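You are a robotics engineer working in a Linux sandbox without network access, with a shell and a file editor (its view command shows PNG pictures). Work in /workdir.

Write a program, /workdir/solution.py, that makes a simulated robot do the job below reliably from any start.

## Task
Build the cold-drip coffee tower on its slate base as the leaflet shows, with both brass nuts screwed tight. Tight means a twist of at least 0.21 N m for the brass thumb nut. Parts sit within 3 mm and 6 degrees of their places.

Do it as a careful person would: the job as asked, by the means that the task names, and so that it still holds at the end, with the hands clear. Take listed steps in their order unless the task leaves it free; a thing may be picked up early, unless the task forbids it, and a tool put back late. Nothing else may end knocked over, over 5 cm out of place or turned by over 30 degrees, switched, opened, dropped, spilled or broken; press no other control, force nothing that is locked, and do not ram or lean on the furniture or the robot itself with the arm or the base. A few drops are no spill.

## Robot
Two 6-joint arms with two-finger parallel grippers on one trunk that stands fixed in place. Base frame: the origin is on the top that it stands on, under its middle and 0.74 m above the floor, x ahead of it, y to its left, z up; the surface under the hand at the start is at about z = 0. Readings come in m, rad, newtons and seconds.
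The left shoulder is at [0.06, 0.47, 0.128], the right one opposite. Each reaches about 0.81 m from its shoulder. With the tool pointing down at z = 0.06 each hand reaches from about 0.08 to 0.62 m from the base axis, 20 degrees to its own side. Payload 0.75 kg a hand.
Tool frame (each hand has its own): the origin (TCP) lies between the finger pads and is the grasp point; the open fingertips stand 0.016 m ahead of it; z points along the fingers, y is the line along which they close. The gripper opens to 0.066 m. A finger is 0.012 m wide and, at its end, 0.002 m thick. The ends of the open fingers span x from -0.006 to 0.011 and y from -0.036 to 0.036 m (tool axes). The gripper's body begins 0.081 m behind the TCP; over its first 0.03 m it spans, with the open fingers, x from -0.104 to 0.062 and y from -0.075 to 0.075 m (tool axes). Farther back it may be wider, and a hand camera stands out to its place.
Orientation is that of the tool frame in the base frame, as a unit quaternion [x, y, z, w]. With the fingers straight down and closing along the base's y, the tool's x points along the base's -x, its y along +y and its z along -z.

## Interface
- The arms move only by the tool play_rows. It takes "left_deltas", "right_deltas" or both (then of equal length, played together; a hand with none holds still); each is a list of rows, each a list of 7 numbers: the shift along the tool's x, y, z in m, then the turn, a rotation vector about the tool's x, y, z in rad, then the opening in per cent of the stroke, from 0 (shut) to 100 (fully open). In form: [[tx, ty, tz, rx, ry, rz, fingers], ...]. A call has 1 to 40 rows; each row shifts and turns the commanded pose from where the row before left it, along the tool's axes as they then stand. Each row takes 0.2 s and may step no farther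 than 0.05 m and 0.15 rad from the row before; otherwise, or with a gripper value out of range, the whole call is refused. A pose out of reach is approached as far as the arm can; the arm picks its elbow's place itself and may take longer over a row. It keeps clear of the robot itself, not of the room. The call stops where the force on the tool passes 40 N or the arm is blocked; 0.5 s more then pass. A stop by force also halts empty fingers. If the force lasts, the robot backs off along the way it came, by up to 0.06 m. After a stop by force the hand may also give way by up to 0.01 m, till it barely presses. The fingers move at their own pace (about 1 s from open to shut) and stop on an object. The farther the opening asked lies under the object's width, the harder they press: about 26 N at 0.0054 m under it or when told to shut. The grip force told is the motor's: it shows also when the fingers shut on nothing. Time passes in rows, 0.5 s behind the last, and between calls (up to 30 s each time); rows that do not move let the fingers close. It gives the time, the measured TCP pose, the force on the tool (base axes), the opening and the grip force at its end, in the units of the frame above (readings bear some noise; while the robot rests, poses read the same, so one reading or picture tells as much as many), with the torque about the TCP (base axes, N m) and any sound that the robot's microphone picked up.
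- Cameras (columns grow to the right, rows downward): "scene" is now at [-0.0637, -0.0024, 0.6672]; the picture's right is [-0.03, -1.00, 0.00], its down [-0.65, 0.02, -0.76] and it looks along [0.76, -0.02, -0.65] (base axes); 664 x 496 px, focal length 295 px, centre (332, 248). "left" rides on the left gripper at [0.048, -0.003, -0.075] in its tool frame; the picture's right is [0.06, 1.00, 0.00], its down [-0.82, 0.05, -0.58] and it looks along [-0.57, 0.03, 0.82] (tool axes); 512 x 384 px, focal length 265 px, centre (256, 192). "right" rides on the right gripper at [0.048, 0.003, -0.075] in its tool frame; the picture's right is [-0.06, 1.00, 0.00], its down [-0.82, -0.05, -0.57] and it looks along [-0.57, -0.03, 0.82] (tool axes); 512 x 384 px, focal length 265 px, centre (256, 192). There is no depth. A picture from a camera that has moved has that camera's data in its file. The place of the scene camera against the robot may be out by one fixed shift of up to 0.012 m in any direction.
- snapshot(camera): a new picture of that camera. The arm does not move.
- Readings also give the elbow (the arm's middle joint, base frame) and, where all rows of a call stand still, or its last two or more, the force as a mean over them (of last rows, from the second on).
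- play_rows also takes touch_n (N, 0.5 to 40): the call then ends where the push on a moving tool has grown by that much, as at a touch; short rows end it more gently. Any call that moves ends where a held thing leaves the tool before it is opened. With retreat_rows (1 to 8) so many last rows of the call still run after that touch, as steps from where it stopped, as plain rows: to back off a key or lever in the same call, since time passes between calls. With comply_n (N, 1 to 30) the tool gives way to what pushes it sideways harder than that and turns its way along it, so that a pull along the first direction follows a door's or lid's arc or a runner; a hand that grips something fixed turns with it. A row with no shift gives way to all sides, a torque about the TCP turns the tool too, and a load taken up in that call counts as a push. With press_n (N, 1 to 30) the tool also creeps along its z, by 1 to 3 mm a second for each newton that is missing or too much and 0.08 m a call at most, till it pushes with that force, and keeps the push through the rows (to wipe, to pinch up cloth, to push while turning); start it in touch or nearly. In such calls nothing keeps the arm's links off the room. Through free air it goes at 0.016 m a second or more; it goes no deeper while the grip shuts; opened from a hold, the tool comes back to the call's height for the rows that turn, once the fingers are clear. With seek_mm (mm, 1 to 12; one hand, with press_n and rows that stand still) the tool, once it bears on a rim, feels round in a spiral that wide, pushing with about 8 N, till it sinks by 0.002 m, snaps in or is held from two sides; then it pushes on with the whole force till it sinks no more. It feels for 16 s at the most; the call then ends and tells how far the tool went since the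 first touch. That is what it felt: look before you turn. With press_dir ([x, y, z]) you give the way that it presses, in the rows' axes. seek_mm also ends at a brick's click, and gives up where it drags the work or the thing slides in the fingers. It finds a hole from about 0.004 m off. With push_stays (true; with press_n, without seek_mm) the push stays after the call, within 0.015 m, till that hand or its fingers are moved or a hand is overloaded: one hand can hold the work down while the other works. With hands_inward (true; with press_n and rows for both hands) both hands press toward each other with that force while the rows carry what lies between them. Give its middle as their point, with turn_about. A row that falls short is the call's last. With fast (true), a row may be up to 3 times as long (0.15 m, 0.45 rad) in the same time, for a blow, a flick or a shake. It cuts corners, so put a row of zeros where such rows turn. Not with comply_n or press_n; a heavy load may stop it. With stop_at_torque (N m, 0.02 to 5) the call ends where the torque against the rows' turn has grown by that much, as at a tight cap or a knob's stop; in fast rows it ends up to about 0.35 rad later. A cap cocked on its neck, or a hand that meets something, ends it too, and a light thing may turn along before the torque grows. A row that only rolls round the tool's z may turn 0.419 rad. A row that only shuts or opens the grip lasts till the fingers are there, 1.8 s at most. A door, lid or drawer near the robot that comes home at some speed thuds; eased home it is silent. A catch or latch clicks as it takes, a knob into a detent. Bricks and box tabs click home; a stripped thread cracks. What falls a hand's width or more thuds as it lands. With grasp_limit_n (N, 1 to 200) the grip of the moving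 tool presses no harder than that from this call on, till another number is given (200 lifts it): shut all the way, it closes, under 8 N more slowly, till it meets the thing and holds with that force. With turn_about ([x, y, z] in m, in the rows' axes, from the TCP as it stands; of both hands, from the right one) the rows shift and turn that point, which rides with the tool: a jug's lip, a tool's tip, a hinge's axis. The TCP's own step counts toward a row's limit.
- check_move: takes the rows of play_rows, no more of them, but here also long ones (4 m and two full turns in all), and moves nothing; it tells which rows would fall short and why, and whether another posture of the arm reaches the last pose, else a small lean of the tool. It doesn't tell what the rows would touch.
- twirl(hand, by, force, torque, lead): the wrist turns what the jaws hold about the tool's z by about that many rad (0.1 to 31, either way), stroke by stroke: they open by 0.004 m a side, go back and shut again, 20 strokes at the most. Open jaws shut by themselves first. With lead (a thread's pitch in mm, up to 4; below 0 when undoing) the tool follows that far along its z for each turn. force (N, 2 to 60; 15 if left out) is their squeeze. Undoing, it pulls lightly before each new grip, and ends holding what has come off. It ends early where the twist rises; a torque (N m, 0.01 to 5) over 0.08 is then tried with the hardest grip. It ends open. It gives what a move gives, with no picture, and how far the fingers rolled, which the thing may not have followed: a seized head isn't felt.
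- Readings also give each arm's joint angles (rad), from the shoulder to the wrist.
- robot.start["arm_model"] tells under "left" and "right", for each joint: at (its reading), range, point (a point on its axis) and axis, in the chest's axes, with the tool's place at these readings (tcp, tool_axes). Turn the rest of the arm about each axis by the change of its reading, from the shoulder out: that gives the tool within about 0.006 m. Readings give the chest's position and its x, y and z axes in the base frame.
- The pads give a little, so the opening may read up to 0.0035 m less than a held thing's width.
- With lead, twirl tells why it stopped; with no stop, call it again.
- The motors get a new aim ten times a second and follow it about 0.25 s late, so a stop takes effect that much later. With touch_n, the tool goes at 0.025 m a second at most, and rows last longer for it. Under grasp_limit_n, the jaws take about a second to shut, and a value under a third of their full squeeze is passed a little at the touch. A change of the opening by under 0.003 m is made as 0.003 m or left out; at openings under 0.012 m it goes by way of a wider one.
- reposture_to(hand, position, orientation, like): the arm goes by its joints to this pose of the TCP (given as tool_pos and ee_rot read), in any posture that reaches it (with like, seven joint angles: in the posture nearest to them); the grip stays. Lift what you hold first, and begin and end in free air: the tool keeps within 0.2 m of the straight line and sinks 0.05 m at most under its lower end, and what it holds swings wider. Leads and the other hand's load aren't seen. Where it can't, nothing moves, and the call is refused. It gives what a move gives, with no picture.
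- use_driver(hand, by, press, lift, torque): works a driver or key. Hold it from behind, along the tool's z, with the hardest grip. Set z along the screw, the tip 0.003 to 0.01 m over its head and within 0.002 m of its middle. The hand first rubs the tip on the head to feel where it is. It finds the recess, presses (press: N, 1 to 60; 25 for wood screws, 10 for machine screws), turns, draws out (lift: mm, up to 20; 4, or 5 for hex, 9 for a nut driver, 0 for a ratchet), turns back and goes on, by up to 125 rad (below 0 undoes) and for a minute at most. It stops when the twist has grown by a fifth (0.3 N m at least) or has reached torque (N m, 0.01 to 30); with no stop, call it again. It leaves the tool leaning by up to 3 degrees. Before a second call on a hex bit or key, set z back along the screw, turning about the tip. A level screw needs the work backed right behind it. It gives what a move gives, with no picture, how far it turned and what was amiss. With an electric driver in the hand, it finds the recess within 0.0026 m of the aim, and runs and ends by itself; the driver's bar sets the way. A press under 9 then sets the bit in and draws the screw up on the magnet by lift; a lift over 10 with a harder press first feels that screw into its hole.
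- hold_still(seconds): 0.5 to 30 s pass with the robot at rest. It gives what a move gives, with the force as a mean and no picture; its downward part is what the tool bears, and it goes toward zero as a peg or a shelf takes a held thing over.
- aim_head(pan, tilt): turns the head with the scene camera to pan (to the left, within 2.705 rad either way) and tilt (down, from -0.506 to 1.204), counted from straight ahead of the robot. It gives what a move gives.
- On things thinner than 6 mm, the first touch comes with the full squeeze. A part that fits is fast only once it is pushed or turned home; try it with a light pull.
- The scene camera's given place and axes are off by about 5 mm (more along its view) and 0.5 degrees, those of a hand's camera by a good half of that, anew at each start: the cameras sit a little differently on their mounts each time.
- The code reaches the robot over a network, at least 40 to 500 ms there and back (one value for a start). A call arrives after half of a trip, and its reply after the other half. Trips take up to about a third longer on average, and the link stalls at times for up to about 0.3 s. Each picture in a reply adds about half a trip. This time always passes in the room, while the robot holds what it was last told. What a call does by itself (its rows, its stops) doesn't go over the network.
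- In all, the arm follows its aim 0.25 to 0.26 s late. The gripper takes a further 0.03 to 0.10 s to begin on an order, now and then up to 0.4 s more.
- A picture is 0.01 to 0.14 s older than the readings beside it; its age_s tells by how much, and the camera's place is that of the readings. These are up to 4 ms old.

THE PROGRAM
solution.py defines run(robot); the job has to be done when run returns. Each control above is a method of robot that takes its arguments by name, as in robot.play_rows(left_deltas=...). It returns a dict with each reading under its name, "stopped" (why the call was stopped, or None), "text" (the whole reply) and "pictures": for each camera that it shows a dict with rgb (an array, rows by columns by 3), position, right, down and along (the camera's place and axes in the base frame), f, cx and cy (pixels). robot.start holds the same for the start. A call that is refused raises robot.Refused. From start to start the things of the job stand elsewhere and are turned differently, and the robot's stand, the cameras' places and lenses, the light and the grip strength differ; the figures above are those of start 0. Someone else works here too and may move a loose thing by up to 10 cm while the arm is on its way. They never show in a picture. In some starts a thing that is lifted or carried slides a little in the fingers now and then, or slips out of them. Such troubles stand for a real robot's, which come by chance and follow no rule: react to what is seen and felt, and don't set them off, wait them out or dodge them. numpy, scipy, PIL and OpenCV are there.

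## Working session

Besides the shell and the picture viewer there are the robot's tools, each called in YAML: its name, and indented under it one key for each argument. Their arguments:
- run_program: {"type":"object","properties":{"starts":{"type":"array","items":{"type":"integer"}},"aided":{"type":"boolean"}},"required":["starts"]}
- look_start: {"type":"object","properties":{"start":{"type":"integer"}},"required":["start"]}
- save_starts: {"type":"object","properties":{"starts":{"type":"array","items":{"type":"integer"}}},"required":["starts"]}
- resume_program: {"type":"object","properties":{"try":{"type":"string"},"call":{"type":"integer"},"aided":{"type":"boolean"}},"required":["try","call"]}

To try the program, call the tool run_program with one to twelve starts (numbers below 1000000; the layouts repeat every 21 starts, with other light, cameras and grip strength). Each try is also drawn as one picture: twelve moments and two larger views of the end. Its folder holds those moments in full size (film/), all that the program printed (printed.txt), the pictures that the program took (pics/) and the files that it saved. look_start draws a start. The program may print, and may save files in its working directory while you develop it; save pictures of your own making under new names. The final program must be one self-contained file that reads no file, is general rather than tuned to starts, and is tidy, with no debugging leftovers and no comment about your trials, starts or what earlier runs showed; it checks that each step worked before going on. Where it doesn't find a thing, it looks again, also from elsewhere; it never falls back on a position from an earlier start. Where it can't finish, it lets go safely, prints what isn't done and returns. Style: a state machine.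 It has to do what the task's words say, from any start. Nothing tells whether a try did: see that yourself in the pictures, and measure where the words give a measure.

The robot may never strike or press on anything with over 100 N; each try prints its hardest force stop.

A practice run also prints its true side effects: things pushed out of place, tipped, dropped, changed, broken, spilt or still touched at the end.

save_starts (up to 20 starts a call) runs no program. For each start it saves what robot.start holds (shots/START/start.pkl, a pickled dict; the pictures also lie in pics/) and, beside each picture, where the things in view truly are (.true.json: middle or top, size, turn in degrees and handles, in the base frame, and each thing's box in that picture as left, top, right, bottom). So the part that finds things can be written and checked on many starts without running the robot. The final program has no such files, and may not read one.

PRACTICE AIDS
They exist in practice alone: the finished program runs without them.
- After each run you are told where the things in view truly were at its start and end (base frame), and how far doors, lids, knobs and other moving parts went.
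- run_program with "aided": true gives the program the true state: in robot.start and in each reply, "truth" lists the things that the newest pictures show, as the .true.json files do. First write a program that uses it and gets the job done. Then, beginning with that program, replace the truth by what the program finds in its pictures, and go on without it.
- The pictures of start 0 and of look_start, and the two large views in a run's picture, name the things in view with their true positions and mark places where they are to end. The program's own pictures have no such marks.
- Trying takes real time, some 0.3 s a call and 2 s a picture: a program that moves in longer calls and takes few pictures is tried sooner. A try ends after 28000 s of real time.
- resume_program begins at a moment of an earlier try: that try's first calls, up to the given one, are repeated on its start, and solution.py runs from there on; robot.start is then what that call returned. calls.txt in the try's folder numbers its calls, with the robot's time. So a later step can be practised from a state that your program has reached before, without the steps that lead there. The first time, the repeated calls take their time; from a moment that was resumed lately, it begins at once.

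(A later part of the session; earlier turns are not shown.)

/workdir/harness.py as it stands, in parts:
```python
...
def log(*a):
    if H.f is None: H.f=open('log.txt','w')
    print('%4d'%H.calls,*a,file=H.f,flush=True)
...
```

run_program:
  starts: [21,24,26,33,35,39,31,22]
  aided: true

```text
start 21: the program ran to its end; ended at 2898 s after 1012 calls; force stops 0; side effects: none; picture: runs/031_start21/film.png
truly, at the start (base frame, m): slate tower base middle [0.469, -0.029, 0.013], turned 146.0 degrees; cherry post middle [0.479, -0.411, 0.026], turned 93.0 degrees; cherry post middle [0.477, -0.361, 0.026], turned 93.0 degrees; wide tower shelf middle [0.48, -0.291, 0.021], turned -177.0 degrees; narrow tower shelf middle [0.475, -0.211, 0.021], turned -177.0 degrees; amber glass carafe middle [0.41, 0.149, 0.04], turned 92.0 degrees; china funnel middle [0.5, 0.151, 0.024], turned 92.0 degrees; glass brewing beaker middle [0.407, 0.247, 0.032], turned 92.0 degrees; steel coffee sieve middle [0.497, 0.249, 0.029], turned 92.0 degrees; drip spreader middle [0.624, 0.136, 0.021], turned 25.0 degrees; brass dripper middle [0.494, 0.347, 0.031], turned 92.0 degrees; blue water globe middle [0.384, 0.379, 0.042], turned -147.0 degrees; cherry globe stopper middle [0.579, 0.35, 0.022], turned 92.0 degrees; brass thumb nut middle [0.583, 0.222, 0.017], turned 92.0 degrees; brass thumb nut middle [0.581, 0.282, 0.017], turned 92.0 degrees; coffee tower leaflet middle [0.197, -0.036, 0.133], turned 86.0 degrees
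truly, at the end (base frame, m): slate tower base middle [0.409, -0.043, 0.013], turned 170.0 degrees; cherry post middle [0.346, -0.031, 0.119], turned -12.0 degrees; wide tower shelf middle [0.409, -0.043, 0.132], turned 170.0 degrees; narrow tower shelf middle [0.409, -0.043, 0.211], turned 170.0 degrees; amber glass carafe middle [0.409, -0.043, 0.052], turned 94.0 degrees; china funnel middle [0.409, -0.043, 0.083], turned -33.0 degrees; glass brewing beaker middle [0.409, -0.042, 0.128], turned -83.0 degrees; steel coffee sieve middle [0.409, -0.043, 0.141], turned 100.0 degrees; drip spreader middle [0.409, -0.044, 0.166], turned -5.0 degrees; brass dripper middle [0.409, -0.044, 0.21], turned 95.0 degrees; blue water globe middle [0.409, -0.044, 0.254], turned -131.0 degrees; cherry globe stopper middle [0.409, -0.043, 0.294], turned 80.0 degrees; brass thumb nut middle [0.346, -0.032, 0.226], turned -27.0 degrees; brass thumb nut middle [0.473, -0.054, 0.226], turned 93.0 degrees; small red t-shirt middle [0.494, -0.75, 0.039], its own corners (two of the hem, then the upper outer ends) [[0.54, -0.743, 0.007], [0.499, -0.737, 0.005], [0.446, -0.679, 0.005], [0.517, -0.851, 0.005]], the middle of its top edge [0.441, -0.765, 0.011], 20% lying open; wash tray middle [0.491, -0.756, 0.016], turned 92.0 degrees
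109 HAUL: the left arm fell short: stopped in row 6 (left hand): the arm was blocked (hand on something 
442 PUT: the nut has shifted in the hand
1012 The tower is built.

start 24: the program ran to its end; ended at 1066 s after 300 calls; force stops 0; side effects: none; picture: runs/031_start24/film.png
truly, at the start (base frame, m): slate tower base middle [0.587, 0.032, 0.013], turned -21.0 degrees; cherry post middle [0.611, -0.379, 0.026], turned 115.0 degrees; cherry post middle [0.59, -0.334, 0.026], turned 115.0 degrees; wide tower shelf middle [0.566, -0.268, 0.021], turned -155.0 degrees; narrow tower shelf middle [0.532, -0.196, 0.021], turned -155.0 degrees; amber glass carafe middle [0.428, 0.181, 0.04], turned 99.0 degrees; china funnel middle [0.517, 0.195, 0.024], turned 99.0 degrees; glass brewing beaker middle [0.412, 0.277, 0.032], turned 99.0 degrees; steel coffee sieve middle [0.374, 0.442, 0.02], turned -164.0 degrees; drip spreader middle [0.601, 0.209, 0.022], turned 99.0 degrees; brass dripper middle [0.485, 0.389, 0.031], turned 99.0 degrees; blue water globe middle [0.453, 0.329, 0.035], turned -131.0 degrees; cherry globe stopper middle [0.568, 0.403, 0.022], turned 99.0 degrees; brass thumb nut middle [0.589, 0.276, 0.017], turned 99.0 degrees; brass thumb nut middle [0.586, 0.326, 0.017], turned -44.0 degrees; coffee tower leaflet middle [0.242, -0.061, 0.133], turned 99.0 degrees
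truly, at the end (base frame, m): slate tower base middle [0.516, 0.019, 0.013], turned -21.0 degrees; cherry post middle [0.455, 0.042, 0.119], turned -21.0 degrees; cherry post middle [0.577, -0.004, 0.119], turned -23.0 degrees; wide tower shelf middle [0.566, -0.268, 0.021], turned -155.0 degrees; narrow tower shelf middle [0.532, -0.195, 0.021], turned -155.0 degrees; amber glass carafe middle [0.516, 0.019, 0.052], turned 117.0 degrees; china funnel middle [0.21, 0.205, 0.015], turned 45.0 degrees; glass brewing beaker middle [0.411, 0.278, 0.032], turned 99.0 degrees; steel coffee sieve middle [0.374, 0.442, 0.02], turned -164.0 degrees; drip spreader middle [0.6, 0.209, 0.022], turned 99.0 degrees; brass dripper middle [0.484, 0.389, 0.031], turned 99.0 degrees; blue water globe middle [0.453, 0.329, 0.036], turned -131.0 degrees; brass thumb nut middle [0.589, 0.276, 0.017], turned 99.0 degrees; brass thumb nut middle [0.586, 0.325, 0.017], turned -44.0 degrees; tower glassware board middle [0.495, 0.291, 0.021], turned 99.0 degrees; coffee tower leaflet middle [0.242, -0.061, 0.133], turned 99.0 degrees
48 HAUL: the base is not where it was
77 HAUL: the left arm fell short: stopped in row 6 (left hand): the arm was blocked (hand on something 
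109 HAUL: the left arm fell short: stopped in row 5 (left hand): the arm was blocked (hand on something 
138 HAUL: the left arm fell short: stopped in row 6 (left hand): the arm was blocked (hand on something 
255 TAKE: no free way for the arm
259 TAKE: no free way for the arm
263 TAKE: the funnel is not where it was
300 TAKE: the funnel is not where it was
aborted

start 26: the program ran to its end; ended at 2906 s after 1011 calls; force stops 0; side effects: none; picture: runs/031_start26/film.png
truly, at the start (base frame, m): slate tower base middle [0.5, 0.047, 0.013], turned -164.0 degrees; cherry post middle [0.442, -0.347, 0.026], turned 79.0 degrees; cherry post middle [0.451, -0.298, 0.026], turned 79.0 degrees; wide tower shelf middle [0.471, -0.231, 0.021], turned 169.0 degrees; narrow tower shelf middle [0.486, -0.152, 0.021], turned 169.0 degrees; amber glass carafe middle [0.326, 0.199, 0.032], turned -154.0 degrees; china funnel middle [0.493, 0.22, 0.024], turned 89.0 degrees; glass brewing beaker middle [0.323, 0.293, 0.026], turned -91.0 degrees; steel coffee sieve middle [0.495, 0.318, 0.029], turned 89.0 degrees; drip spreader middle [0.578, 0.218, 0.022], turned 89.0 degrees; brass dripper middle [0.497, 0.416, 0.031], turned 89.0 degrees; blue water globe middle [0.389, 0.484, 0.027], turned 47.0 degrees; cherry globe stopper middle [0.582, 0.414, 0.022], turned 89.0 degrees; brass thumb nut middle [0.632, 0.282, 0.01], turned -173.0 degrees; brass thumb nut middle [0.58, 0.346, 0.017], turned 89.0 degrees; coffee tower leaflet middle [0.174, 0.056, 0.133], turned 89.0 degrees
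truly, at the end (base frame, m): slate tower base middle [0.428, 0.019, 0.013], turned -164.0 degrees; cherry post middle [0.366, 0.001, 0.119], turned 14.0 degrees; cherry post middle [0.49, 0.038, 0.119], turned 16.0 degrees; wide tower shelf middle [0.428, 0.019, 0.132], turned -163.0 degrees; narrow tower shelf middle [0.428, 0.019, 0.212], turned -163.0 degrees; amber glass carafe middle [0.428, 0.019, 0.052], turned -126.0 degrees; china funnel middle [0.428, 0.018, 0.083], turned -21.0 degrees; glass brewing beaker middle [0.428, 0.019, 0.128], turned 3.0 degrees; steel coffee sieve middle [0.428, 0.019, 0.141], turned 92.0 degrees; drip spreader middle [0.429, 0.019, 0.166], turned 90.0 degrees; brass dripper middle [0.428, 0.018, 0.211], turned -74.0 degrees; blue water globe middle [0.429, 0.018, 0.255], turned -88.0 degrees; cherry globe stopper middle [0.429, 0.018, 0.295], turned 72.0 degrees; brass thumb nut middle [0.366, 0.001, 0.226], turned 123.0 degrees; brass thumb nut middle [0.49, 0.038, 0.226], turned 13.0 degrees; small red t-shirt middle [0.443, -0.68, 0.039], its own corners (two of the hem, then the upper outer ends) [[0.489, -0.675, 0.007], [0.448, -0.668, 0.005], [0.399, -0.607, 0.005], [0.461, -0.782, 0.005]], the middle of its top edge [0.389, -0.693, 0.011], 20% lying open
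61 HAUL: the left arm fell short: stopped in row 3 (left hand): the arm was blocked (hand on something 
91 HAUL: the left arm fell short: stopped in row 4 (left hand): the arm was blocked (hand on something 
127 HAUL: the left arm fell short: stopped in row 5 (left hand): the arm was blocked (hand on something 
894 PUT: the dripper has slipped out of the hand
1011 The tower is built.

start 33: the program ran to its end; ended at 1268 s after 467 calls; force stops 0; side effects: cd wide is still touched; picture: runs/031_start33/film.png
truly, at the start (base frame, m): slate tower base middle [0.501, 0.051, 0.013], turned -66.0 degrees; cherry post middle [0.45, -0.327, 0.026], turned 89.0 degrees; cherry post middle [0.452, -0.277, 0.026], turned 89.0 degrees; wide tower shelf middle [0.46, -0.207, 0.021], turned 179.0 degrees; narrow tower shelf middle [0.462, -0.127, 0.021], turned 179.0 degrees; amber glass carafe middle [0.4, 0.281, 0.04], turned -166.0 degrees; china funnel middle [0.516, 0.232, 0.024], turned 90.0 degrees; glass brewing beaker middle [0.242, 0.466, 0.023], turned -176.0 degrees; steel coffee sieve middle [0.656, 0.467, 0.024], turned -56.0 degrees; drip spreader middle [0.641, 0.037, 0.013], turned -179.0 degrees; brass dripper middle [0.504, 0.524, 0.022], turned 22.0 degrees; blue water globe middle [0.426, 0.428, 0.043], turned 90.0 degrees; cherry globe stopper middle [0.575, 0.462, 0.021], turned 170.0 degrees; brass thumb nut middle [0.58, 0.313, 0.017], turned 4.0 degrees; brass thumb nut middle [0.558, 0.358, 0.017], turned 93.0 degrees; coffee tower leaflet middle [0.196, 0.07, 0.133], turned 88.0 degrees
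truly, at the end (base frame, m): slate tower base middle [0.458, 0.038, 0.013], turned -88.0 degrees; cherry post middle [0.456, 0.103, 0.119], turned 2.0 degrees; cherry post middle [0.461, -0.027, 0.119], turned 2.0 degrees; wide tower shelf middle [0.457, 0.043, 0.309], turned -88.0 degrees; narrow tower shelf middle [0.463, -0.127, 0.021], turned 179.0 degrees; amber glass carafe middle [0.459, 0.038, 0.052], turned 134.0 degrees; china funnel middle [0.459, 0.038, 0.083], turned -159.0 degrees; glass brewing beaker middle [0.242, 0.466, 0.023], turned -176.0 degrees; steel coffee sieve middle [0.656, 0.467, 0.024], turned -56.0 degrees; drip spreader middle [0.641, 0.037, 0.013], turned -179.0 degrees; brass dripper middle [0.504, 0.524, 0.022], turned 22.0 degrees; blue water globe middle [0.426, 0.428, 0.043], turned 90.0 degrees; cherry globe stopper middle [0.575, 0.462, 0.021], turned 170.0 degrees; brass thumb nut middle [0.58, 0.313, 0.017], turned 4.0 degrees; brass thumb nut middle [0.558, 0.358, 0.017], turned 93.0 degrees; coffee tower leaflet middle [0.196, 0.07, 0.133], turned 88.0 degrees
179 SET_DOWN: the funnel has slipped out of the hand
313 PUT: the wide shelf does not go down
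389 PUT: the wide shelf does not go down
457 PUT: the wide shelf does not go down
461 SET_DOWN: there is no room to set the wide shelf down
463 SET_DOWN: there is no room to set the wide shelf down
465 SET_DOWN: there is no room to set the wide shelf down
467 SET_DOWN: there is no room to set the wide shelf down
aborted

start 35: the program ran to its end; ended at 3025 s after 1078 calls; force stops 0; side effects: cd globe is still touched; picture: runs/031_start35/film.png
truly, at the start (base frame, m): slate tower base middle [0.5, 0.067, 0.013], turned 99.0 degrees; cherry post middle [0.5, -0.378, 0.026], turned 98.0 degrees; cherry post middle [0.493, -0.328, 0.026], turned 98.0 degrees; wide tower shelf middle [0.49, -0.258, 0.021], turned -172.0 degrees; narrow tower shelf middle [0.479, -0.179, 0.021], turned -172.0 degrees; amber glass carafe middle [0.348, 0.226, 0.037], turned 81.0 degrees; china funnel middle [0.624, 0.073, 0.015], turned -152.0 degrees; glass brewing beaker middle [0.397, 0.322, 0.032], turned 95.0 degrees; steel coffee sieve middle [0.574, 0.316, 0.028], turned 96.0 degrees; drip spreader middle [0.58, 0.24, 0.022], turned 95.0 degrees; blue water globe middle [0.388, 0.42, 0.043], turned 95.0 degrees; cherry globe stopper middle [0.563, 0.435, 0.022], turned 95.0 degrees; brass thumb nut middle [0.414, 0.49, 0.009], turned -91.0 degrees; brass thumb nut middle [0.502, 0.373, 0.017], turned 45.0 degrees; coffee tower leaflet middle [0.193, 0.029, 0.133], turned 90.0 degrees; tower glassware board middle [0.482, 0.33, 0.021], turned 95.0 degrees
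truly, at the end (base frame, m): slate tower base middle [0.481, 0.08, 0.013], turned 90.0 degrees; cherry post middle [0.48, 0.145, 0.119], turned -91.0 degrees; cherry post middle [0.481, 0.016, 0.119], turned -2.0 degrees; wide tower shelf middle [0.48, 0.081, 0.132], turned -90.0 degrees; narrow tower shelf middle [0.481, 0.081, 0.211], turned 91.0 degrees; amber glass carafe middle [0.481, 0.081, 0.052], turned -19.0 degrees; china funnel middle [0.482, 0.081, 0.083], turned -80.0 degrees; glass brewing beaker middle [0.48, 0.081, 0.128], turned 38.0 degrees; steel coffee sieve middle [0.48, 0.081, 0.141], turned 73.0 degrees; drip spreader middle [0.48, 0.081, 0.166], turned 92.0 degrees; brass dripper middle [0.482, 0.081, 0.21], turned -30.0 degrees; blue water globe middle [0.478, 0.078, 0.274], turned 123.0 degrees; cherry globe stopper middle [0.563, 0.435, 0.022], turned 95.0 degrees; brass thumb nut middle [0.48, 0.145, 0.226], turned -78.0 degrees; brass thumb nut middle [0.481, 0.016, 0.226], turned 54.0 degrees; coffee tower leaflet middle [0.192, 0.029, 0.133], turned 91.0 degrees
52 HAUL: the left arm fell short: stopped in row 3 (left hand): the arm was blocked (hand on something 
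81 HAUL: the left arm fell short: stopped in row 4 (left hand): the arm was blocked (hand on something 
108 HAUL: the left arm fell short: stopped in row 3 (left hand): the arm was blocked (hand on something 
140 HAUL: the left arm fell short: stopped in row 7 (left hand): the arm was blocked (hand on something 
263 TAKE: the left arm fell short: out of reach
341 PUT: the wide shelf has shifted in the hand
346 PUT: the wide shelf has shifted in the hand
1078 PUT: the globe does not go down
aborted

start 39: the program ran to its end; ended at 959 s after 321 calls; force stops 0; side effects: none; picture: runs/031_start39/film.png
truly, at the start (base frame, m): slate tower base middle [0.555, -0.052, 0.013], turned -20.0 degrees; cherry post middle [0.541, -0.429, 0.026], turned 98.0 degrees; cherry post middle [0.534, -0.38, 0.026], turned 98.0 degrees; wide tower shelf middle [0.531, -0.309, 0.021], turned -172.0 degrees; narrow tower shelf middle [0.519, -0.23, 0.021], turned -172.0 degrees; amber glass carafe middle [0.38, 0.15, 0.04], turned 27.0 degrees; china funnel middle [0.506, 0.143, 0.024], turned 92.0 degrees; glass brewing beaker middle [0.294, 0.337, 0.023], turned 167.0 degrees; steel coffee sieve middle [0.502, 0.241, 0.029], turned 92.0 degrees; drip spreader middle [0.635, 0.09, 0.013], turned -159.0 degrees; blue water globe middle [0.407, 0.336, 0.043], turned 94.0 degrees; cherry globe stopper middle [0.583, 0.343, 0.022], turned 92.0 degrees; brass thumb nut middle [0.646, 0.194, 0.014], turned 95.0 degrees; brass thumb nut middle [0.586, 0.275, 0.017], turned 92.0 degrees; coffee tower leaflet middle [0.197, -0.091, 0.133], turned 93.0 degrees; tower frame board middle [0.533, -0.324, 0.008], turned 98.0 degrees
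truly, at the end (base frame, m): slate tower base middle [0.523, -0.028, 0.013], turned -24.0 degrees; cherry post middle [0.464, -0.002, 0.119], turned -24.0 degrees; cherry post middle [0.583, -0.054, 0.119], turned -25.0 degrees; wide tower shelf middle [0.531, -0.309, 0.021], turned -172.0 degrees; narrow tower shelf middle [0.52, -0.23, 0.021], turned -172.0 degrees; amber glass carafe middle [0.524, -0.028, 0.052], turned 13.0 degrees; china funnel middle [0.524, -0.028, 0.083], turned 86.0 degrees; glass brewing beaker middle [0.294, 0.337, 0.023], turned 167.0 degrees; steel coffee sieve middle [0.502, 0.241, 0.029], turned 92.0 degrees; drip spreader middle [0.635, 0.09, 0.013], turned -159.0 degrees; blue water globe middle [0.407, 0.336, 0.043], turned 94.0 degrees; cherry globe stopper middle [0.583, 0.343, 0.022], turned 92.0 degrees; brass thumb nut middle [0.646, 0.194, 0.014], turned 95.0 degrees; brass thumb nut middle [0.586, 0.275, 0.017], turned 92.0 degrees; tower frame board middle [0.533, -0.324, 0.008], turned 98.0 degrees; coffee tower leaflet middle [0.197, -0.091, 0.133], turned 93.0 degrees
69 HAUL: the left arm fell short: stopped in row 4 (left hand): the arm was blocked (hand on something 
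96 HAUL: the left arm fell short: stopped in row 3 (left hand): the arm was blocked (hand on something 
122 HAUL: the left arm fell short: stopped in row 6 (left hand): the arm was blocked (hand on something 
150 HAUL: the left arm fell short: stopped in row 7 (left hand): the arm was blocked (hand on something 
311 PLAN: there is no way to bring the wide shelf
315 PLAN: there is no way to bring the wide shelf
318 PLAN: there is no way to bring the wide shelf
321 PLAN: there is no way to bring the wide shelf
aborted

start 31: the program ran to its end; ended at 2542 s after 859 calls; force stops 0; side effects: none; picture: runs/031_start31/film.png
truly, at the start (base frame, m): slate tower base middle [0.496, 0.002, 0.013], turned 76.0 degrees; cherry post middle [0.563, -0.433, 0.026], turned 103.0 degrees; cherry post middle [0.552, -0.385, 0.026], turned 103.0 degrees; wide tower shelf middle [0.543, -0.315, 0.021], turned -167.0 degrees; narrow tower shelf middle [0.526, -0.237, 0.021], turned -167.0 degrees; amber glass carafe middle [0.349, 0.262, 0.036], turned 108.0 degrees; china funnel middle [0.646, 0.077, 0.015], turned 135.0 degrees; glass brewing beaker middle [0.268, 0.37, 0.023], turned 27.0 degrees; steel coffee sieve middle [0.506, 0.277, 0.029], turned 95.0 degrees; drip spreader middle [0.6, 0.187, 0.022], turned 95.0 degrees; brass dripper middle [0.525, 0.352, 0.03], turned 1.0 degrees; blue water globe middle [0.459, 0.34, 0.042], turned 1.0 degrees; cherry globe stopper middle [0.582, 0.382, 0.022], turned 95.0 degrees; brass thumb nut middle [0.579, 0.457, 0.009], turned -110.0 degrees; brass thumb nut middle [0.588, 0.314, 0.017], turned 95.0 degrees; coffee tower leaflet middle [0.217, -0.039, 0.133], turned 94.0 degrees
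truly, at the end (base frame, m): slate tower base middle [0.494, 0.004, 0.013], turned 75.0 degrees; cherry post middle [0.477, -0.058, 0.119], turned -18.0 degrees; cherry post middle [0.511, 0.066, 0.119], turned -16.0 degrees; wide tower shelf middle [0.493, 0.004, 0.132], turned -105.0 degrees; narrow tower shelf middle [0.494, 0.004, 0.211], turned -105.0 degrees; amber glass carafe middle [0.494, 0.004, 0.052], turned -14.0 degrees; china funnel middle [0.495, 0.003, 0.083], turned 175.0 degrees; glass brewing beaker middle [0.493, 0.003, 0.128], turned -94.0 degrees; steel coffee sieve middle [0.492, 0.003, 0.141], turned 28.0 degrees; drip spreader middle [0.491, 0.003, 0.166], turned 61.0 degrees; brass dripper middle [0.495, 0.004, 0.21], turned 26.0 degrees; blue water globe middle [0.494, 0.004, 0.254], turned -65.0 degrees; cherry globe stopper middle [0.494, 0.003, 0.297], turned 90.0 degrees; brass thumb nut middle [0.511, 0.066, 0.226], turned -95.0 degrees; brass thumb nut middle [0.477, -0.058, 0.226], turned 123.0 degrees; small red t-shirt middle [0.567, -0.721, 0.039], its own corners (two of the hem, then the upper outer ends) [[0.613, -0.711, 0.007], [0.571, -0.708, 0.005], [0.515, -0.653, 0.005], [0.597, -0.82, 0.005]], the middle of its top edge [0.516, -0.74, 0.011], 20% lying open
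46 HAUL: the left arm fell short: stopped in row 5 (left hand): the arm was blocked (hand on something 
859 The tower is built.

start 22: the program ran to its end; ended at 1000 s after 333 calls; force stops 0; side effects: none; picture: runs/031_start22/film.png
truly, at the start (base frame, m): slate tower base middle [0.509, -0.001, 0.013], turned -63.0 degrees; cherry post middle [0.541, -0.436, 0.026], turned 104.0 degrees; cherry post middle [0.529, -0.387, 0.026], turned 104.0 degrees; wide tower shelf middle [0.519, -0.317, 0.021], turned -166.0 degrees; narrow tower shelf middle [0.499, -0.24, 0.021], turned -166.0 degrees; amber glass carafe middle [0.413, 0.163, 0.04], turned -106.0 degrees; china funnel middle [0.66, -0.005, 0.015], turned 147.0 degrees; glass brewing beaker middle [0.437, 0.266, 0.032], turned 92.0 degrees; steel coffee sieve middle [0.527, 0.269, 0.029], turned 92.0 degrees; drip spreader middle [0.616, 0.174, 0.022], turned 92.0 degrees; brass dripper middle [0.524, 0.367, 0.031], turned 92.0 degrees; blue water globe middle [0.432, 0.39, 0.042], turned -73.0 degrees; cherry globe stopper middle [0.609, 0.37, 0.022], turned 92.0 degrees; brass thumb nut middle [0.613, 0.242, 0.017], turned 92.0 degrees; brass thumb nut middle [0.6, 0.292, 0.017], turned 55.0 degrees; coffee tower leaflet middle [0.217, -0.026, 0.133], turned 92.0 degrees
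truly, at the end (base frame, m): slate tower base middle [0.454, -0.006, 0.013], turned -119.0 degrees; cherry post middle [0.422, -0.062, 0.119], turned -30.0 degrees; cherry post middle [0.487, 0.05, 0.119], turned -31.0 degrees; wide tower shelf middle [0.519, -0.317, 0.021], turned -166.0 degrees; narrow tower shelf middle [0.499, -0.24, 0.021], turned -166.0 degrees; amber glass carafe middle [0.455, -0.006, 0.052], turned 166.0 degrees; china funnel middle [0.66, -0.005, 0.015], turned 147.0 degrees; drip spreader middle [0.616, 0.174, 0.022], turned 92.0 degrees; blue water globe middle [0.432, 0.39, 0.042], turned -73.0 degrees; cherry globe stopper middle [0.609, 0.37, 0.022], turned 92.0 degrees; brass thumb nut middle [0.613, 0.242, 0.017], turned 92.0 degrees; brass thumb nut middle [0.6, 0.292, 0.017], turned 55.0 degrees; coffee tower leaflet middle [0.217, -0.026, 0.133], turned 92.0 degrees; tower glassware board middle [0.522, 0.269, 0.021], turned 92.0 degrees; small red t-shirt middle [0.529, -0.73, 0.039], its own corners (two of the hem, then the upper outer ends) [[0.574, -0.723, 0.007], [0.533, -0.718, 0.005], [0.48, -0.659, 0.005], [0.552, -0.831, 0.005]], the middle of its top edge [0.476, -0.746, 0.011], 20% lying open; tower frame board middle [0.523, -0.332, 0.008], turned 104.0 degrees
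123 HAUL: the right arm fell short: stopped in row 3 (right hand): the arm was blocked (hand on somethin
152 HAUL: the right arm fell short: stopped in row 6 (right hand): the arm was blocked (hand on somethin
190 HAUL: the right arm fell short: stopped in row 6 (right hand): the arm was blocked (hand on somethin
321 PLAN: there is no way to bring the funnel
325 PLAN: there is no way to bring the funnel
328 PLAN: there is no way to bring the funnel
330 PLAN: there is no way to bring the funnel
333 PLAN: there is no way to bring the funnel
aborted
```

View /workdir/runs/031_start21/film.png

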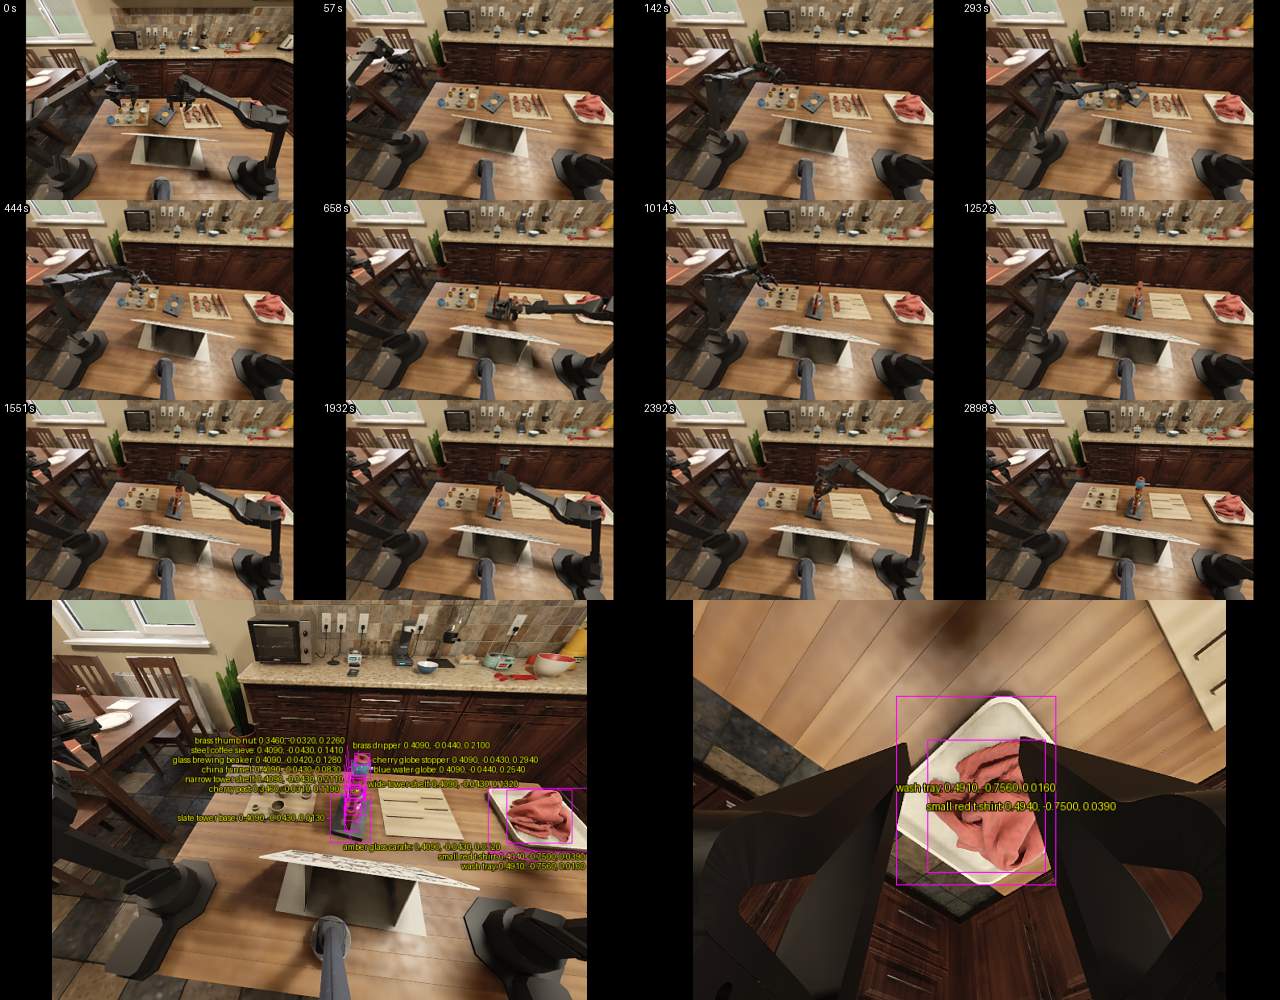

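```bash
cd /workdir; grep -h "LEG\|shove\|blocked" runs/031_start39/log.txt | cut -c1-330 | head -40
```

```text
  53 LEG left [488.6 -41.1] [352.1 -62.3] base [549.9 -62.7] -19
  61    shove tip [488.2 -41.7  21.1] F [ 3.  -2.   9.4] lead [-1.1 14.5 20.3]
  62    shove tip [488.2 -41.8  21.1] F [ 2.7 -1.6 10.1] lead [-1.1 15.8 19.2]
  63    shove tip [484.8 -37.1  21.6] F [ 15.8 -15.2   5.1] lead [-15.1   8.6  27.9]
  64    shove tip [481.  -32.4  22.1] F [ 17.8 -12.6   7.6] lead [-34.8  16.2  34.3]
  65    shove tip [480.5 -31.6  22.1] F [18.7 -9.5  8.7] lead [-57.   22.   28.9]
  66    shove tip [479.6 -30.9  22.2] F [19.  -7.8  9.4] lead [-79.3  24.5  32.3]
  67    shove tip [479.7 -30.6  22. ] F [13.8  1.6 12.1] lead [-103.    27.1   30.7]
  68    shove tip [479.7 -30.4  21.9] F [13.2  5.2 11.6] lead [-124.6   28.    24.5]
  69   ! play_rows ['stops so far: 1', 'stopped in row 4 (left hand): the arm was blocked (hand on something outside); the commanded pose is now the measured one']
  69 PRINT HAUL: the left arm fell short: stopped in row 4 (left hand): the arm was blocked (hand on something outside); the commanded pose is now the measured one
  80 LEG left [480.1 -31.7] [352.2 -61.7] base [540.7 -55.3] -21
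  88    shove tip [479.6 -32.4  21.3] F [ 1.7 -1.4  7.1] lead [ 0.5 18.1 14.3]
  89    shove tip [479.6 -32.6  21.3] F [-2.   2.1 10.3] lead [ 0.  21.8 15.6]
  90    shove tip [477.  -28.7  21.6] F [ 15.8 -14.1   6.9] lead [-14.6  10.5  32.7]
  91    shove tip [472.9 -24.4  22.1] F [ 17.4 -11.4   8.2] lead [-36.8  13.1  39.3]
  92    shove tip [471.6 -23.5  22.3] F [ 18.5 -10.5   7.1] lead [-57.4  17.6  37.7]
  93    shove tip [470.9 -22.6  22.1] F [19.5 -8.1 10. ] lead [-79.6  24.3  36.2]
  94    shove tip [471.  -22.3  21.9] F [14.7  0.3 12.6] lead [-104.1   25.8   35.5]
  95    shove tip [471.  -22.1  21.7] F [14.9  5.7 12.3] lead [-127.5   25.7   29.5]
  96   ! play_rows ['stops so far: 2', 'stopped in row 3 (left hand): the arm was blocked (hand on something outside); the commanded pose is now the measured one']
  96 PRINT HAUL: the left arm fell short: stopped in row 3 (left hand): the arm was blocked (hand on something outside); the commanded pose is now the measured one
 106 LEG left [471.6 -22.9] [372.3 -74.1] base [531.5 -48.1] -23
 115    shove tip [471.3 -23.9  21.2] F [ 2.1 -0.2 10.5] lead [-1.4 21.4  9.5]
 116    shove tip [471.3 -24.   21.2] F [-0.7  1.9  9.3] lead [-1.3 20.7  9.2]
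 117    shove tip [470.3 -22.2  21.7] F [ 15.4 -13.3   5.6] lead [-20.5  10.6  27.9]
 118    shove tip [467.5 -19.1  22.2] F [ 17.7 -12.4   7.3] lead [-41.   17.7  29.4]
 119    shove tip [467.4 -18.5  22.1] F [17.9 -8.7  8. ] lead [-64.   20.2  35.1]
 120    shove tip [466.  -17.8  22. ] F [19.3 -6.3  8.2] lead [-85.1  26.1  33.7]
 121    shove tip [466.1 -17.5  21.9] F [14.2  5.  14.2] lead [-110.    33.5   25.8]
 122   ! play_rows ['stops so far: 3', 'stopped in row 6 (left hand): the arm was blocked (hand on something outside); the commanded pose is now the measured one']
 122 PRINT HAUL: the left arm fell short: stopped in row 6 (left hand): the arm was blocked (hand on something outside); the commanded pose is now the measured one
 133 LEG left [466.7 -18.2] [352.2 -60.7] base [526.3 -44.1] -23
 143    shove tip [466.2 -18.6  21.4] F [ 0.  -0.2  6.9] lead [-2.6 19.   7.1]
 144    shove tip [466.2 -18.5  21.5] F [-1.2  0.6  9.2] lead [-2.4 23.2  9.3]
 145    shove tip [464.7 -16.7  22.1] F [ 17.3 -13.5   5.6] lead [-18.8  15.6  23.1]
 146    shove tip [460.2 -12.4  22.4] F [16.8 -9.7  7.1] lead [-40.2  19.5  33.9]
 147    shove tip [460.3 -12.1  22.3] F [19.4 -9.9  8.8] lead [-64.6  24.1  30.5]
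 148    shove tip [460.1 -11.5  22.4] F [19.8 -6.6 10.4] lead [-86.3  26.   33.5]
 149    shove tip [459.6 -11.3  22.3] F [18.9 -1.2 10.8] lead [-109.7   26.4   31.8]
```

```bash
cd /workdir && cat > legs.py <<'E'
import re,glob,sys,numpy as np
for f in sorted(glob.glob('runs/%03d_*/log.txt'%int(sys.argv[1]))):
    L=[]
    for l in open(f):
        n=[float(x) for x in re.findall(r'-?\d+\.?\d*(?:e[-+]\d+)?',l)]
        if ' LEG ' in l: L.append([l.split()[2],n,[],''])
        if 'shove' in l: L[-1][2].append(n[1:])
        if 'PRINT HAUL' in l: L[-1][3]='BLOCKED' if 'blocked' in l else l[17:50]
    for side,n,S,e in L:
        if len(S)<3: print(f[14:16],e); continue
        S=np.array(S); sh=np.array([60,470 if side=='left' else -470]); r=S[0,:2]-sh; R=np.hypot(*r); r/=R
        ang=lambda d:np.degrees(np.arctan2(r[0]*d[1]-r[1]*d[0],-r@d)); d=S[-1,:2]-S[0,:2]; w=np.array(n[3:5])-n[1:3]; k=max(1,len(S)-4); d2=S[-1,:2]-S[k,:2]
        print(f[14:16],int(n[0]),side[0],'R%d want %dmm %d° got %dmm %d° n%d last %dmm %d° waist %d Ft %.1f Fz %.0f z %.1f→%.1f'%(R,np.hypot(*w),ang(w),np.hypot(*d),ang(d),len(S),np.hypot(*d2),ang(d2),S[-1,6],abs(S[k:,6]).mean()*50/R,S[2:,5].mean(),S[1,2],S[-1,2]),'yaw',n[-1],e)
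E
python3 legs.py 31; cat drag2.py
```

```text
21 
21 58 l R652 want 119mm -56° got 156mm -58° n17 last 65mm -66° waist 4 Ft 4.3 Fz 10 z 22.2→6.5 yaw -32.0 
21 93 l R598 want 28mm -82° got 5mm -35° n7 last 4mm -32° waist -118 Ft 6.9 Fz 9 z 21.3→22.5 yaw -19.0 BLOCKED
21 120 l R594 want 24mm -90° got 34mm -85° n18 last 2mm 39° waist 130 Ft 8.6 Fz 10 z 21.5→21.1 yaw -19.0 
22 40 l R600 want 44mm 147° got 44mm 151° n6 last 37mm 152° waist 33 Ft 2.0 Fz 13 z 21.7→24.5 yaw 118.0 
22 66 r R638 want 125mm 39° got 144mm 43° n12 last 89mm 54° waist -5 Ft 4.2 Fz 9 z 23.0→12.6 yaw 108.0 
22 102 r R585 want 68mm 57° got 18mm 13° n8 last 2mm 46° waist 129 Ft 7.9 Fz 10 z 21.5→22.4 yaw 89.0 BLOCKED
22 133 r R570 want 56mm 68° got 12mm 19° n7 last 4mm 26° waist 114 Ft 7.0 Fz 10 z 21.0→22.4 yaw 84.0 BLOCKED
22 163 r R561 want 50mm 77° got 67mm 76° n16 last 9mm -98° waist -124 Ft 8.8 Fz 10 z 20.8→21.4 yaw 82.0 BLOCKED
24 the base is not where it was

24 57 l R601 want 106mm -81° got 6mm -9° n7 last 0mm 17° waist -115 Ft 6.5 Fz 9 z 21.2→22.1 yaw -21.0 BLOCKED
24 89 l R595 want 102mm -84° got 4mm -4° n7 last 0mm 9° waist -119 Ft 6.9 Fz 8 z 21.5→22.3 yaw -21.0 BLOCKED
24 121 l R591 want 101mm -86° got 6mm -30° n7 last 3mm -46° waist -114 Ft 6.6 Fz 8 z 21.4→22.3 yaw -21.0 BLOCKED
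26 45 l R659 want 108mm -60° got 6mm -2° n8 last 0mm 17° waist -130 Ft 7.5 Fz 9 z 21.4→21.7 yaw 16.0 BLOCKED
26 71 l R652 want 106mm -64° got 5mm 1° n8 last 0mm -128° waist -129 Ft 7.4 Fz 10 z 22.1→22.2 yaw 17.0 BLOCKED
26 102 l R647 want 104mm -67° got 73mm -68° n13 last 44mm -59° waist -128 Ft 9.5 Fz 10 z 21.5→23.6 yaw 19.0 BLOCKED
31 28 l R687 want 33mm -77° got 4mm -28° n8 last 1mm -26° waist -123 Ft 6.6 Fz 9 z 21.1→21.1 yaw 76.0 BLOCKED
33 53 r R650 want 131mm 44° got 158mm 45° n14 last 97mm 54° waist 0 Ft 4.6 Fz 9 z 21.1→7.2 yaw 114.0 
35 36 l R637 want 130mm -50° got 8mm -26° n8 last 0mm 19° waist -125 Ft 7.2 Fz 10 z 21.3→21.6 yaw 98.0 BLOCKED
35 62 l R631 want 125mm -51° got 10mm -21° n8 last 1mm 11° waist -125 Ft 7.3 Fz 9 z 21.2→21.7 yaw 96.0 BLOCKED
35 91 l R622 want 119mm -52° got 7mm -23° n8 last 0mm -54° waist -127 Ft 7.4 Fz 10 z 21.0→22.5 yaw 94.0 BLOCKED
35 119 l R616 want 114mm -53° got 8mm -22° n7 last 2mm -9° waist -108 Ft 5.9 Fz 8 z 20.6→21.9 yaw 92.0 BLOCKED
39 53 l R667 want 138mm -58° got 14mm 2° n8 last 1mm 6° waist -124 Ft 6.8 Fz 9 z 21.1→21.9 yaw -19.0 BLOCKED
39 80 l R654 want 131mm -63° got 13mm 0° n8 last 1mm 16° waist -127 Ft 7.0 Fz 10 z 21.3→21.7 yaw -21.0 BLOCKED
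39 106 l R642 want 111mm -77° got 8mm 0° n7 last 2mm -1° waist -110 Ft 5.8 Fz 9 z 21.2→21.9 yaw -23.0 BLOCKED
39 133 l R635 want 122mm -70° got 9mm -2° n7 last 1mm 11° waist -109 Ft 5.9 Fz 9 z 21.5→22.3 yaw -23.0 BLOCKED
import sys; sys.path.insert(0,'/workdir')
from harness import *
TIP=np.array([7.3,0,15.8])*MM
def leg(self,side,target,press):
    base=self.base; sock=lambda:carry(base.pose,np.array([side*65,0,26.3])*MM)
    p=sock(); target=np.r_[target,p[2]]
    opts=[]
    for arm in self.arms:
        for lean in range(10,60,5):
            ax=tool_axes(heading((p+target)/2-SHOULDERS[arm.side]),lean*DEG)
            q=[arm.solve(frame(x,ax)@frame(-TIP)) for x in (p,target)]
            if all(a is not None and a[2]>0.95 and a[4]>.3 for a in q): opts.append((-lean,(arm,ax)))
    lean,(arm,ax)=best(opts)[0]; pose=lambda x:frame(x,ax)@frame(-TIP)
    log('LEG',arm.side,-lean,p*1e3,target*1e3)
    v=Visit(arm,Hold(np.eye(4),0,slack=0),pose(p+UP*3*MM),[])  if 0 else None
    class V: pass
    v=V(); v.arm=arm; v.pose=pose(p+UP*3*MM); v.hold=Hold(np.eye(4),0,slack=0)
    self.approach(base,v)
    tip=lambda:carry(arm.pose,TIP)
    def tell(tag): log(tag,'tip',tip()*1e3,'F',np.array(arm.reply[arm.side+'_force']),'Tz %.2f w %.1f'%(arm.twist,arm.width*1e3),'lead',(arm.aim-arm.angles)*1e3,'true',truth_of(base)['centre'][:2],truth_of(base)['yaw'])
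    log('socket',sock()*1e3)
    for d in (2,6,10):
        arm.nudge(pose(sock()-UP*d*MM),TIP,False); tell('DOWN')
    arm.shove(arm.pose,press); arm.view(); tell('PRESS'); z0=tip()[2]
    for k in range(16):
        left=(target-tip())*(1,1,0)
        if norm(left)<4*MM or tip()[2]>z0+6*MM or abs(arm.aim[0]-arm.angles[0])>.17: break
        arm.shove(shifted(arm.pose,unit(left)*min(norm(left),15*MM)),press)
        if k%2: arm.view()
        tell('CHUNK')
    arm.command(list(np.linspace(arm.aim,arm.angles,6)[1:])); tell('EASED')
    arm.glide(shifted(arm.pose,UP*40*MM)); arm.view(); tell('OUT')
    self.lose(base); self.recover_base()
    log('BASE',say(base),base.pose[:2,3]*1e3,base.yaw/DEG)
@guarded
def run(robot):
    hooks(0); j=resumed(robot,27); s=j.shop; site=j.sites[0]
    near=lambda x:max((1,-1),key=lambda side:-norm(carry(s.base.pose,[side*.065,0,0])-x))
    a,b=carry(site,[-.065,0,0]),carry(site,[.065,0,0])
    leg(s,-1,a[:2],8)
    leg(s,-near(a),b[:2],8)
```

```bash
cd /workdir && for a in "21 58 92" "33 53 82"; do set -- $a; awk -v a=$2 -v b=$3 '$1>=a && $1<=b' runs/031_start$1/log.txt | grep "LEG\|shove\|TRUTH\|LOWER" | sed 's/  */ /g' | cut -c1-130; done
```

```text
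 58 LEG left [484. -27.] [365.6 -40.7] base [538.9 -61.8] -32
 67 LOWER miss [ 1.1 -0.3 -1.6 -0.3 0.6 -0.5] z 24.3 F [ 2.1 -2.3 2.8] lead [-0.1 15.1 8.2 -9.3 -8. 9.1]
 68 shove tip [482.5 -27.4 22.4] F [ 2. -1.5 5.2] lead [-0.7 23.8 6.8]
 69 shove tip [482.8 -27.4 22.2] F [0.4 0.5 9.7] lead [-1.2 30.1 8. ]
 70 shove tip [481. -25. 22.5] F [ 15.9 -13.7 6.1] lead [-14.6 12.8 38.5]
 71 shove tip [474.5 -19.6 23.3] F [ 16.3 -13.6 8.9] lead [-34.1 18.4 42.4]
 72 shove tip [471.9 -17.7 23.7] F [ 18.8 -11.6 8.2] lead [-54.4 22.9 36.8]
 73 shove tip [471.1 -17.2 23.7] F [18.8 -7.2 10.1] lead [-77.7 25.8 40.4]
 74 shove tip [471.1 -17.3 23.8] F [21.8 -6.8 9.6] lead [-99.3 24. 42. ]
 75 shove tip [467.5 -18. 24.2] F [21.1 -2. 11.7] lead [-116. 26.1 41.8]
 76 shove tip [429.3 -41.3 24.6] F [11.6 -1.5 13.9] lead [-70.1 29.6 33.2]
 77 shove tip [417.1 -36.2 25.1] F [ 17.9 -11.5 8.9] lead [-60.9 19.7 39.7]
 78 shove tip [405.5 -30. 25.7] F [ 17.2 -10.4 8.8] lead [-68.8 21.9 38.2]
 79 shove tip [400.6 -28.4 25.9] F [19.7 -8. 9.7] lead [-86.9 23. 40.5]
 80 shove tip [396.4 -29.6 25.7] F [18. -3.3 10.7] lead [-104.6 23. 42.6]
 81 shove tip [391.2 -31.1 25.8] F [19.1 -3.3 12. ] lead [-121.9 23.4 41.8]
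 82 shove tip [358.9 -45.3 28. ] F [10.2 5.1 17. ] lead [-87.9 32. 30.9]
 83 shove tip [324.8 -56.7 17.3] F [0.8 1.4 4.8] lead [-11.3 14.6 10.6]
 84 shove tip [328.2 -50.5 6.5] F [-2.6 3.7 2.3] lead [ 4.1 10.1 2.3]
 88 TRUTH MOVED slate tower base ([0.531, -0.046, 0.013], 0) -> [0.445, -0.034, 0.013] 0
 53 LEG right [527.9 -18.9] [396.7 -18.7] base [501.5 40.5] 114
 64 LOWER miss [ 0.1 -0.5 -0.5 -0.5 0.2 -0.6] z 22.8 F [0. 2.3 2.7] lead [-2.8 10.8 9.4 1.8 -3.3 1.6]
 65 shove tip [527.5 -18. 21.1] F [-0.2 1.1 9.4] lead [-1.7 19.7 12.5]
 66 shove tip [527.5 -18. 21.1] F [1.3 2.6 8. ] lead [-1.5 20.5 13.1]
 67 shove tip [521.1 -22.7 21.7] F [14. 14.9 6.3] lead [ 7.6 11.4 31.9]
 68 shove tip [510.5 -30.2 22.2] F [13. 12.3 8. ] lead [19.1 20.1 29. ]
 69 shove tip [503.7 -34.1 22.3] F [14.9 12.2 8.6] lead [36.4 20.7 35.4]
 70 shove tip [498.5 -36.7 22.6] F [15.8 8.4 9.9] lead [56. 26.9 28.5]
 71 shove tip [493.4 -37.9 22.9] F [14.7 4.2 9.9] lead [73.8 27.4 29.2]
 72 shove tip [488.6 -38.5 23.4] F [16.6 5.2 10.8] lead [89.1 29. 25.1]
 73 shove tip [482.6 -37.9 23.8] F [15.7 -0.7 12. ] lead [104.2 31. 20.2]
 74 shove tip [473.9 -34.5 24.9] F [14.6 -2.9 9.4] lead [112.6 32.1 17.4]
 75 shove tip [464.5 -31.1 25.8] F [17.4 0.3 11.6] lead [119.7 29.9 24.3]
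 76 shove tip [428.8 -14.3 27.8] F [ 9. -1. 14.6] lead [75.7 33.8 22.6]
 77 shove tip [403.2 -11.1 27.9] F [ 8.2 4.7 10.8] lead [44.3 27.1 18.8]
 78 shove tip [369.1 -13.3 7.2] F [2.7 4.9 0. ] lead [-0.9 0.4 4.8]
 82 TRUTH MOVED slate tower base ([0.501, 0.051, 0.013], 0) -> [0.458, 0.038, 0.013] 0
```

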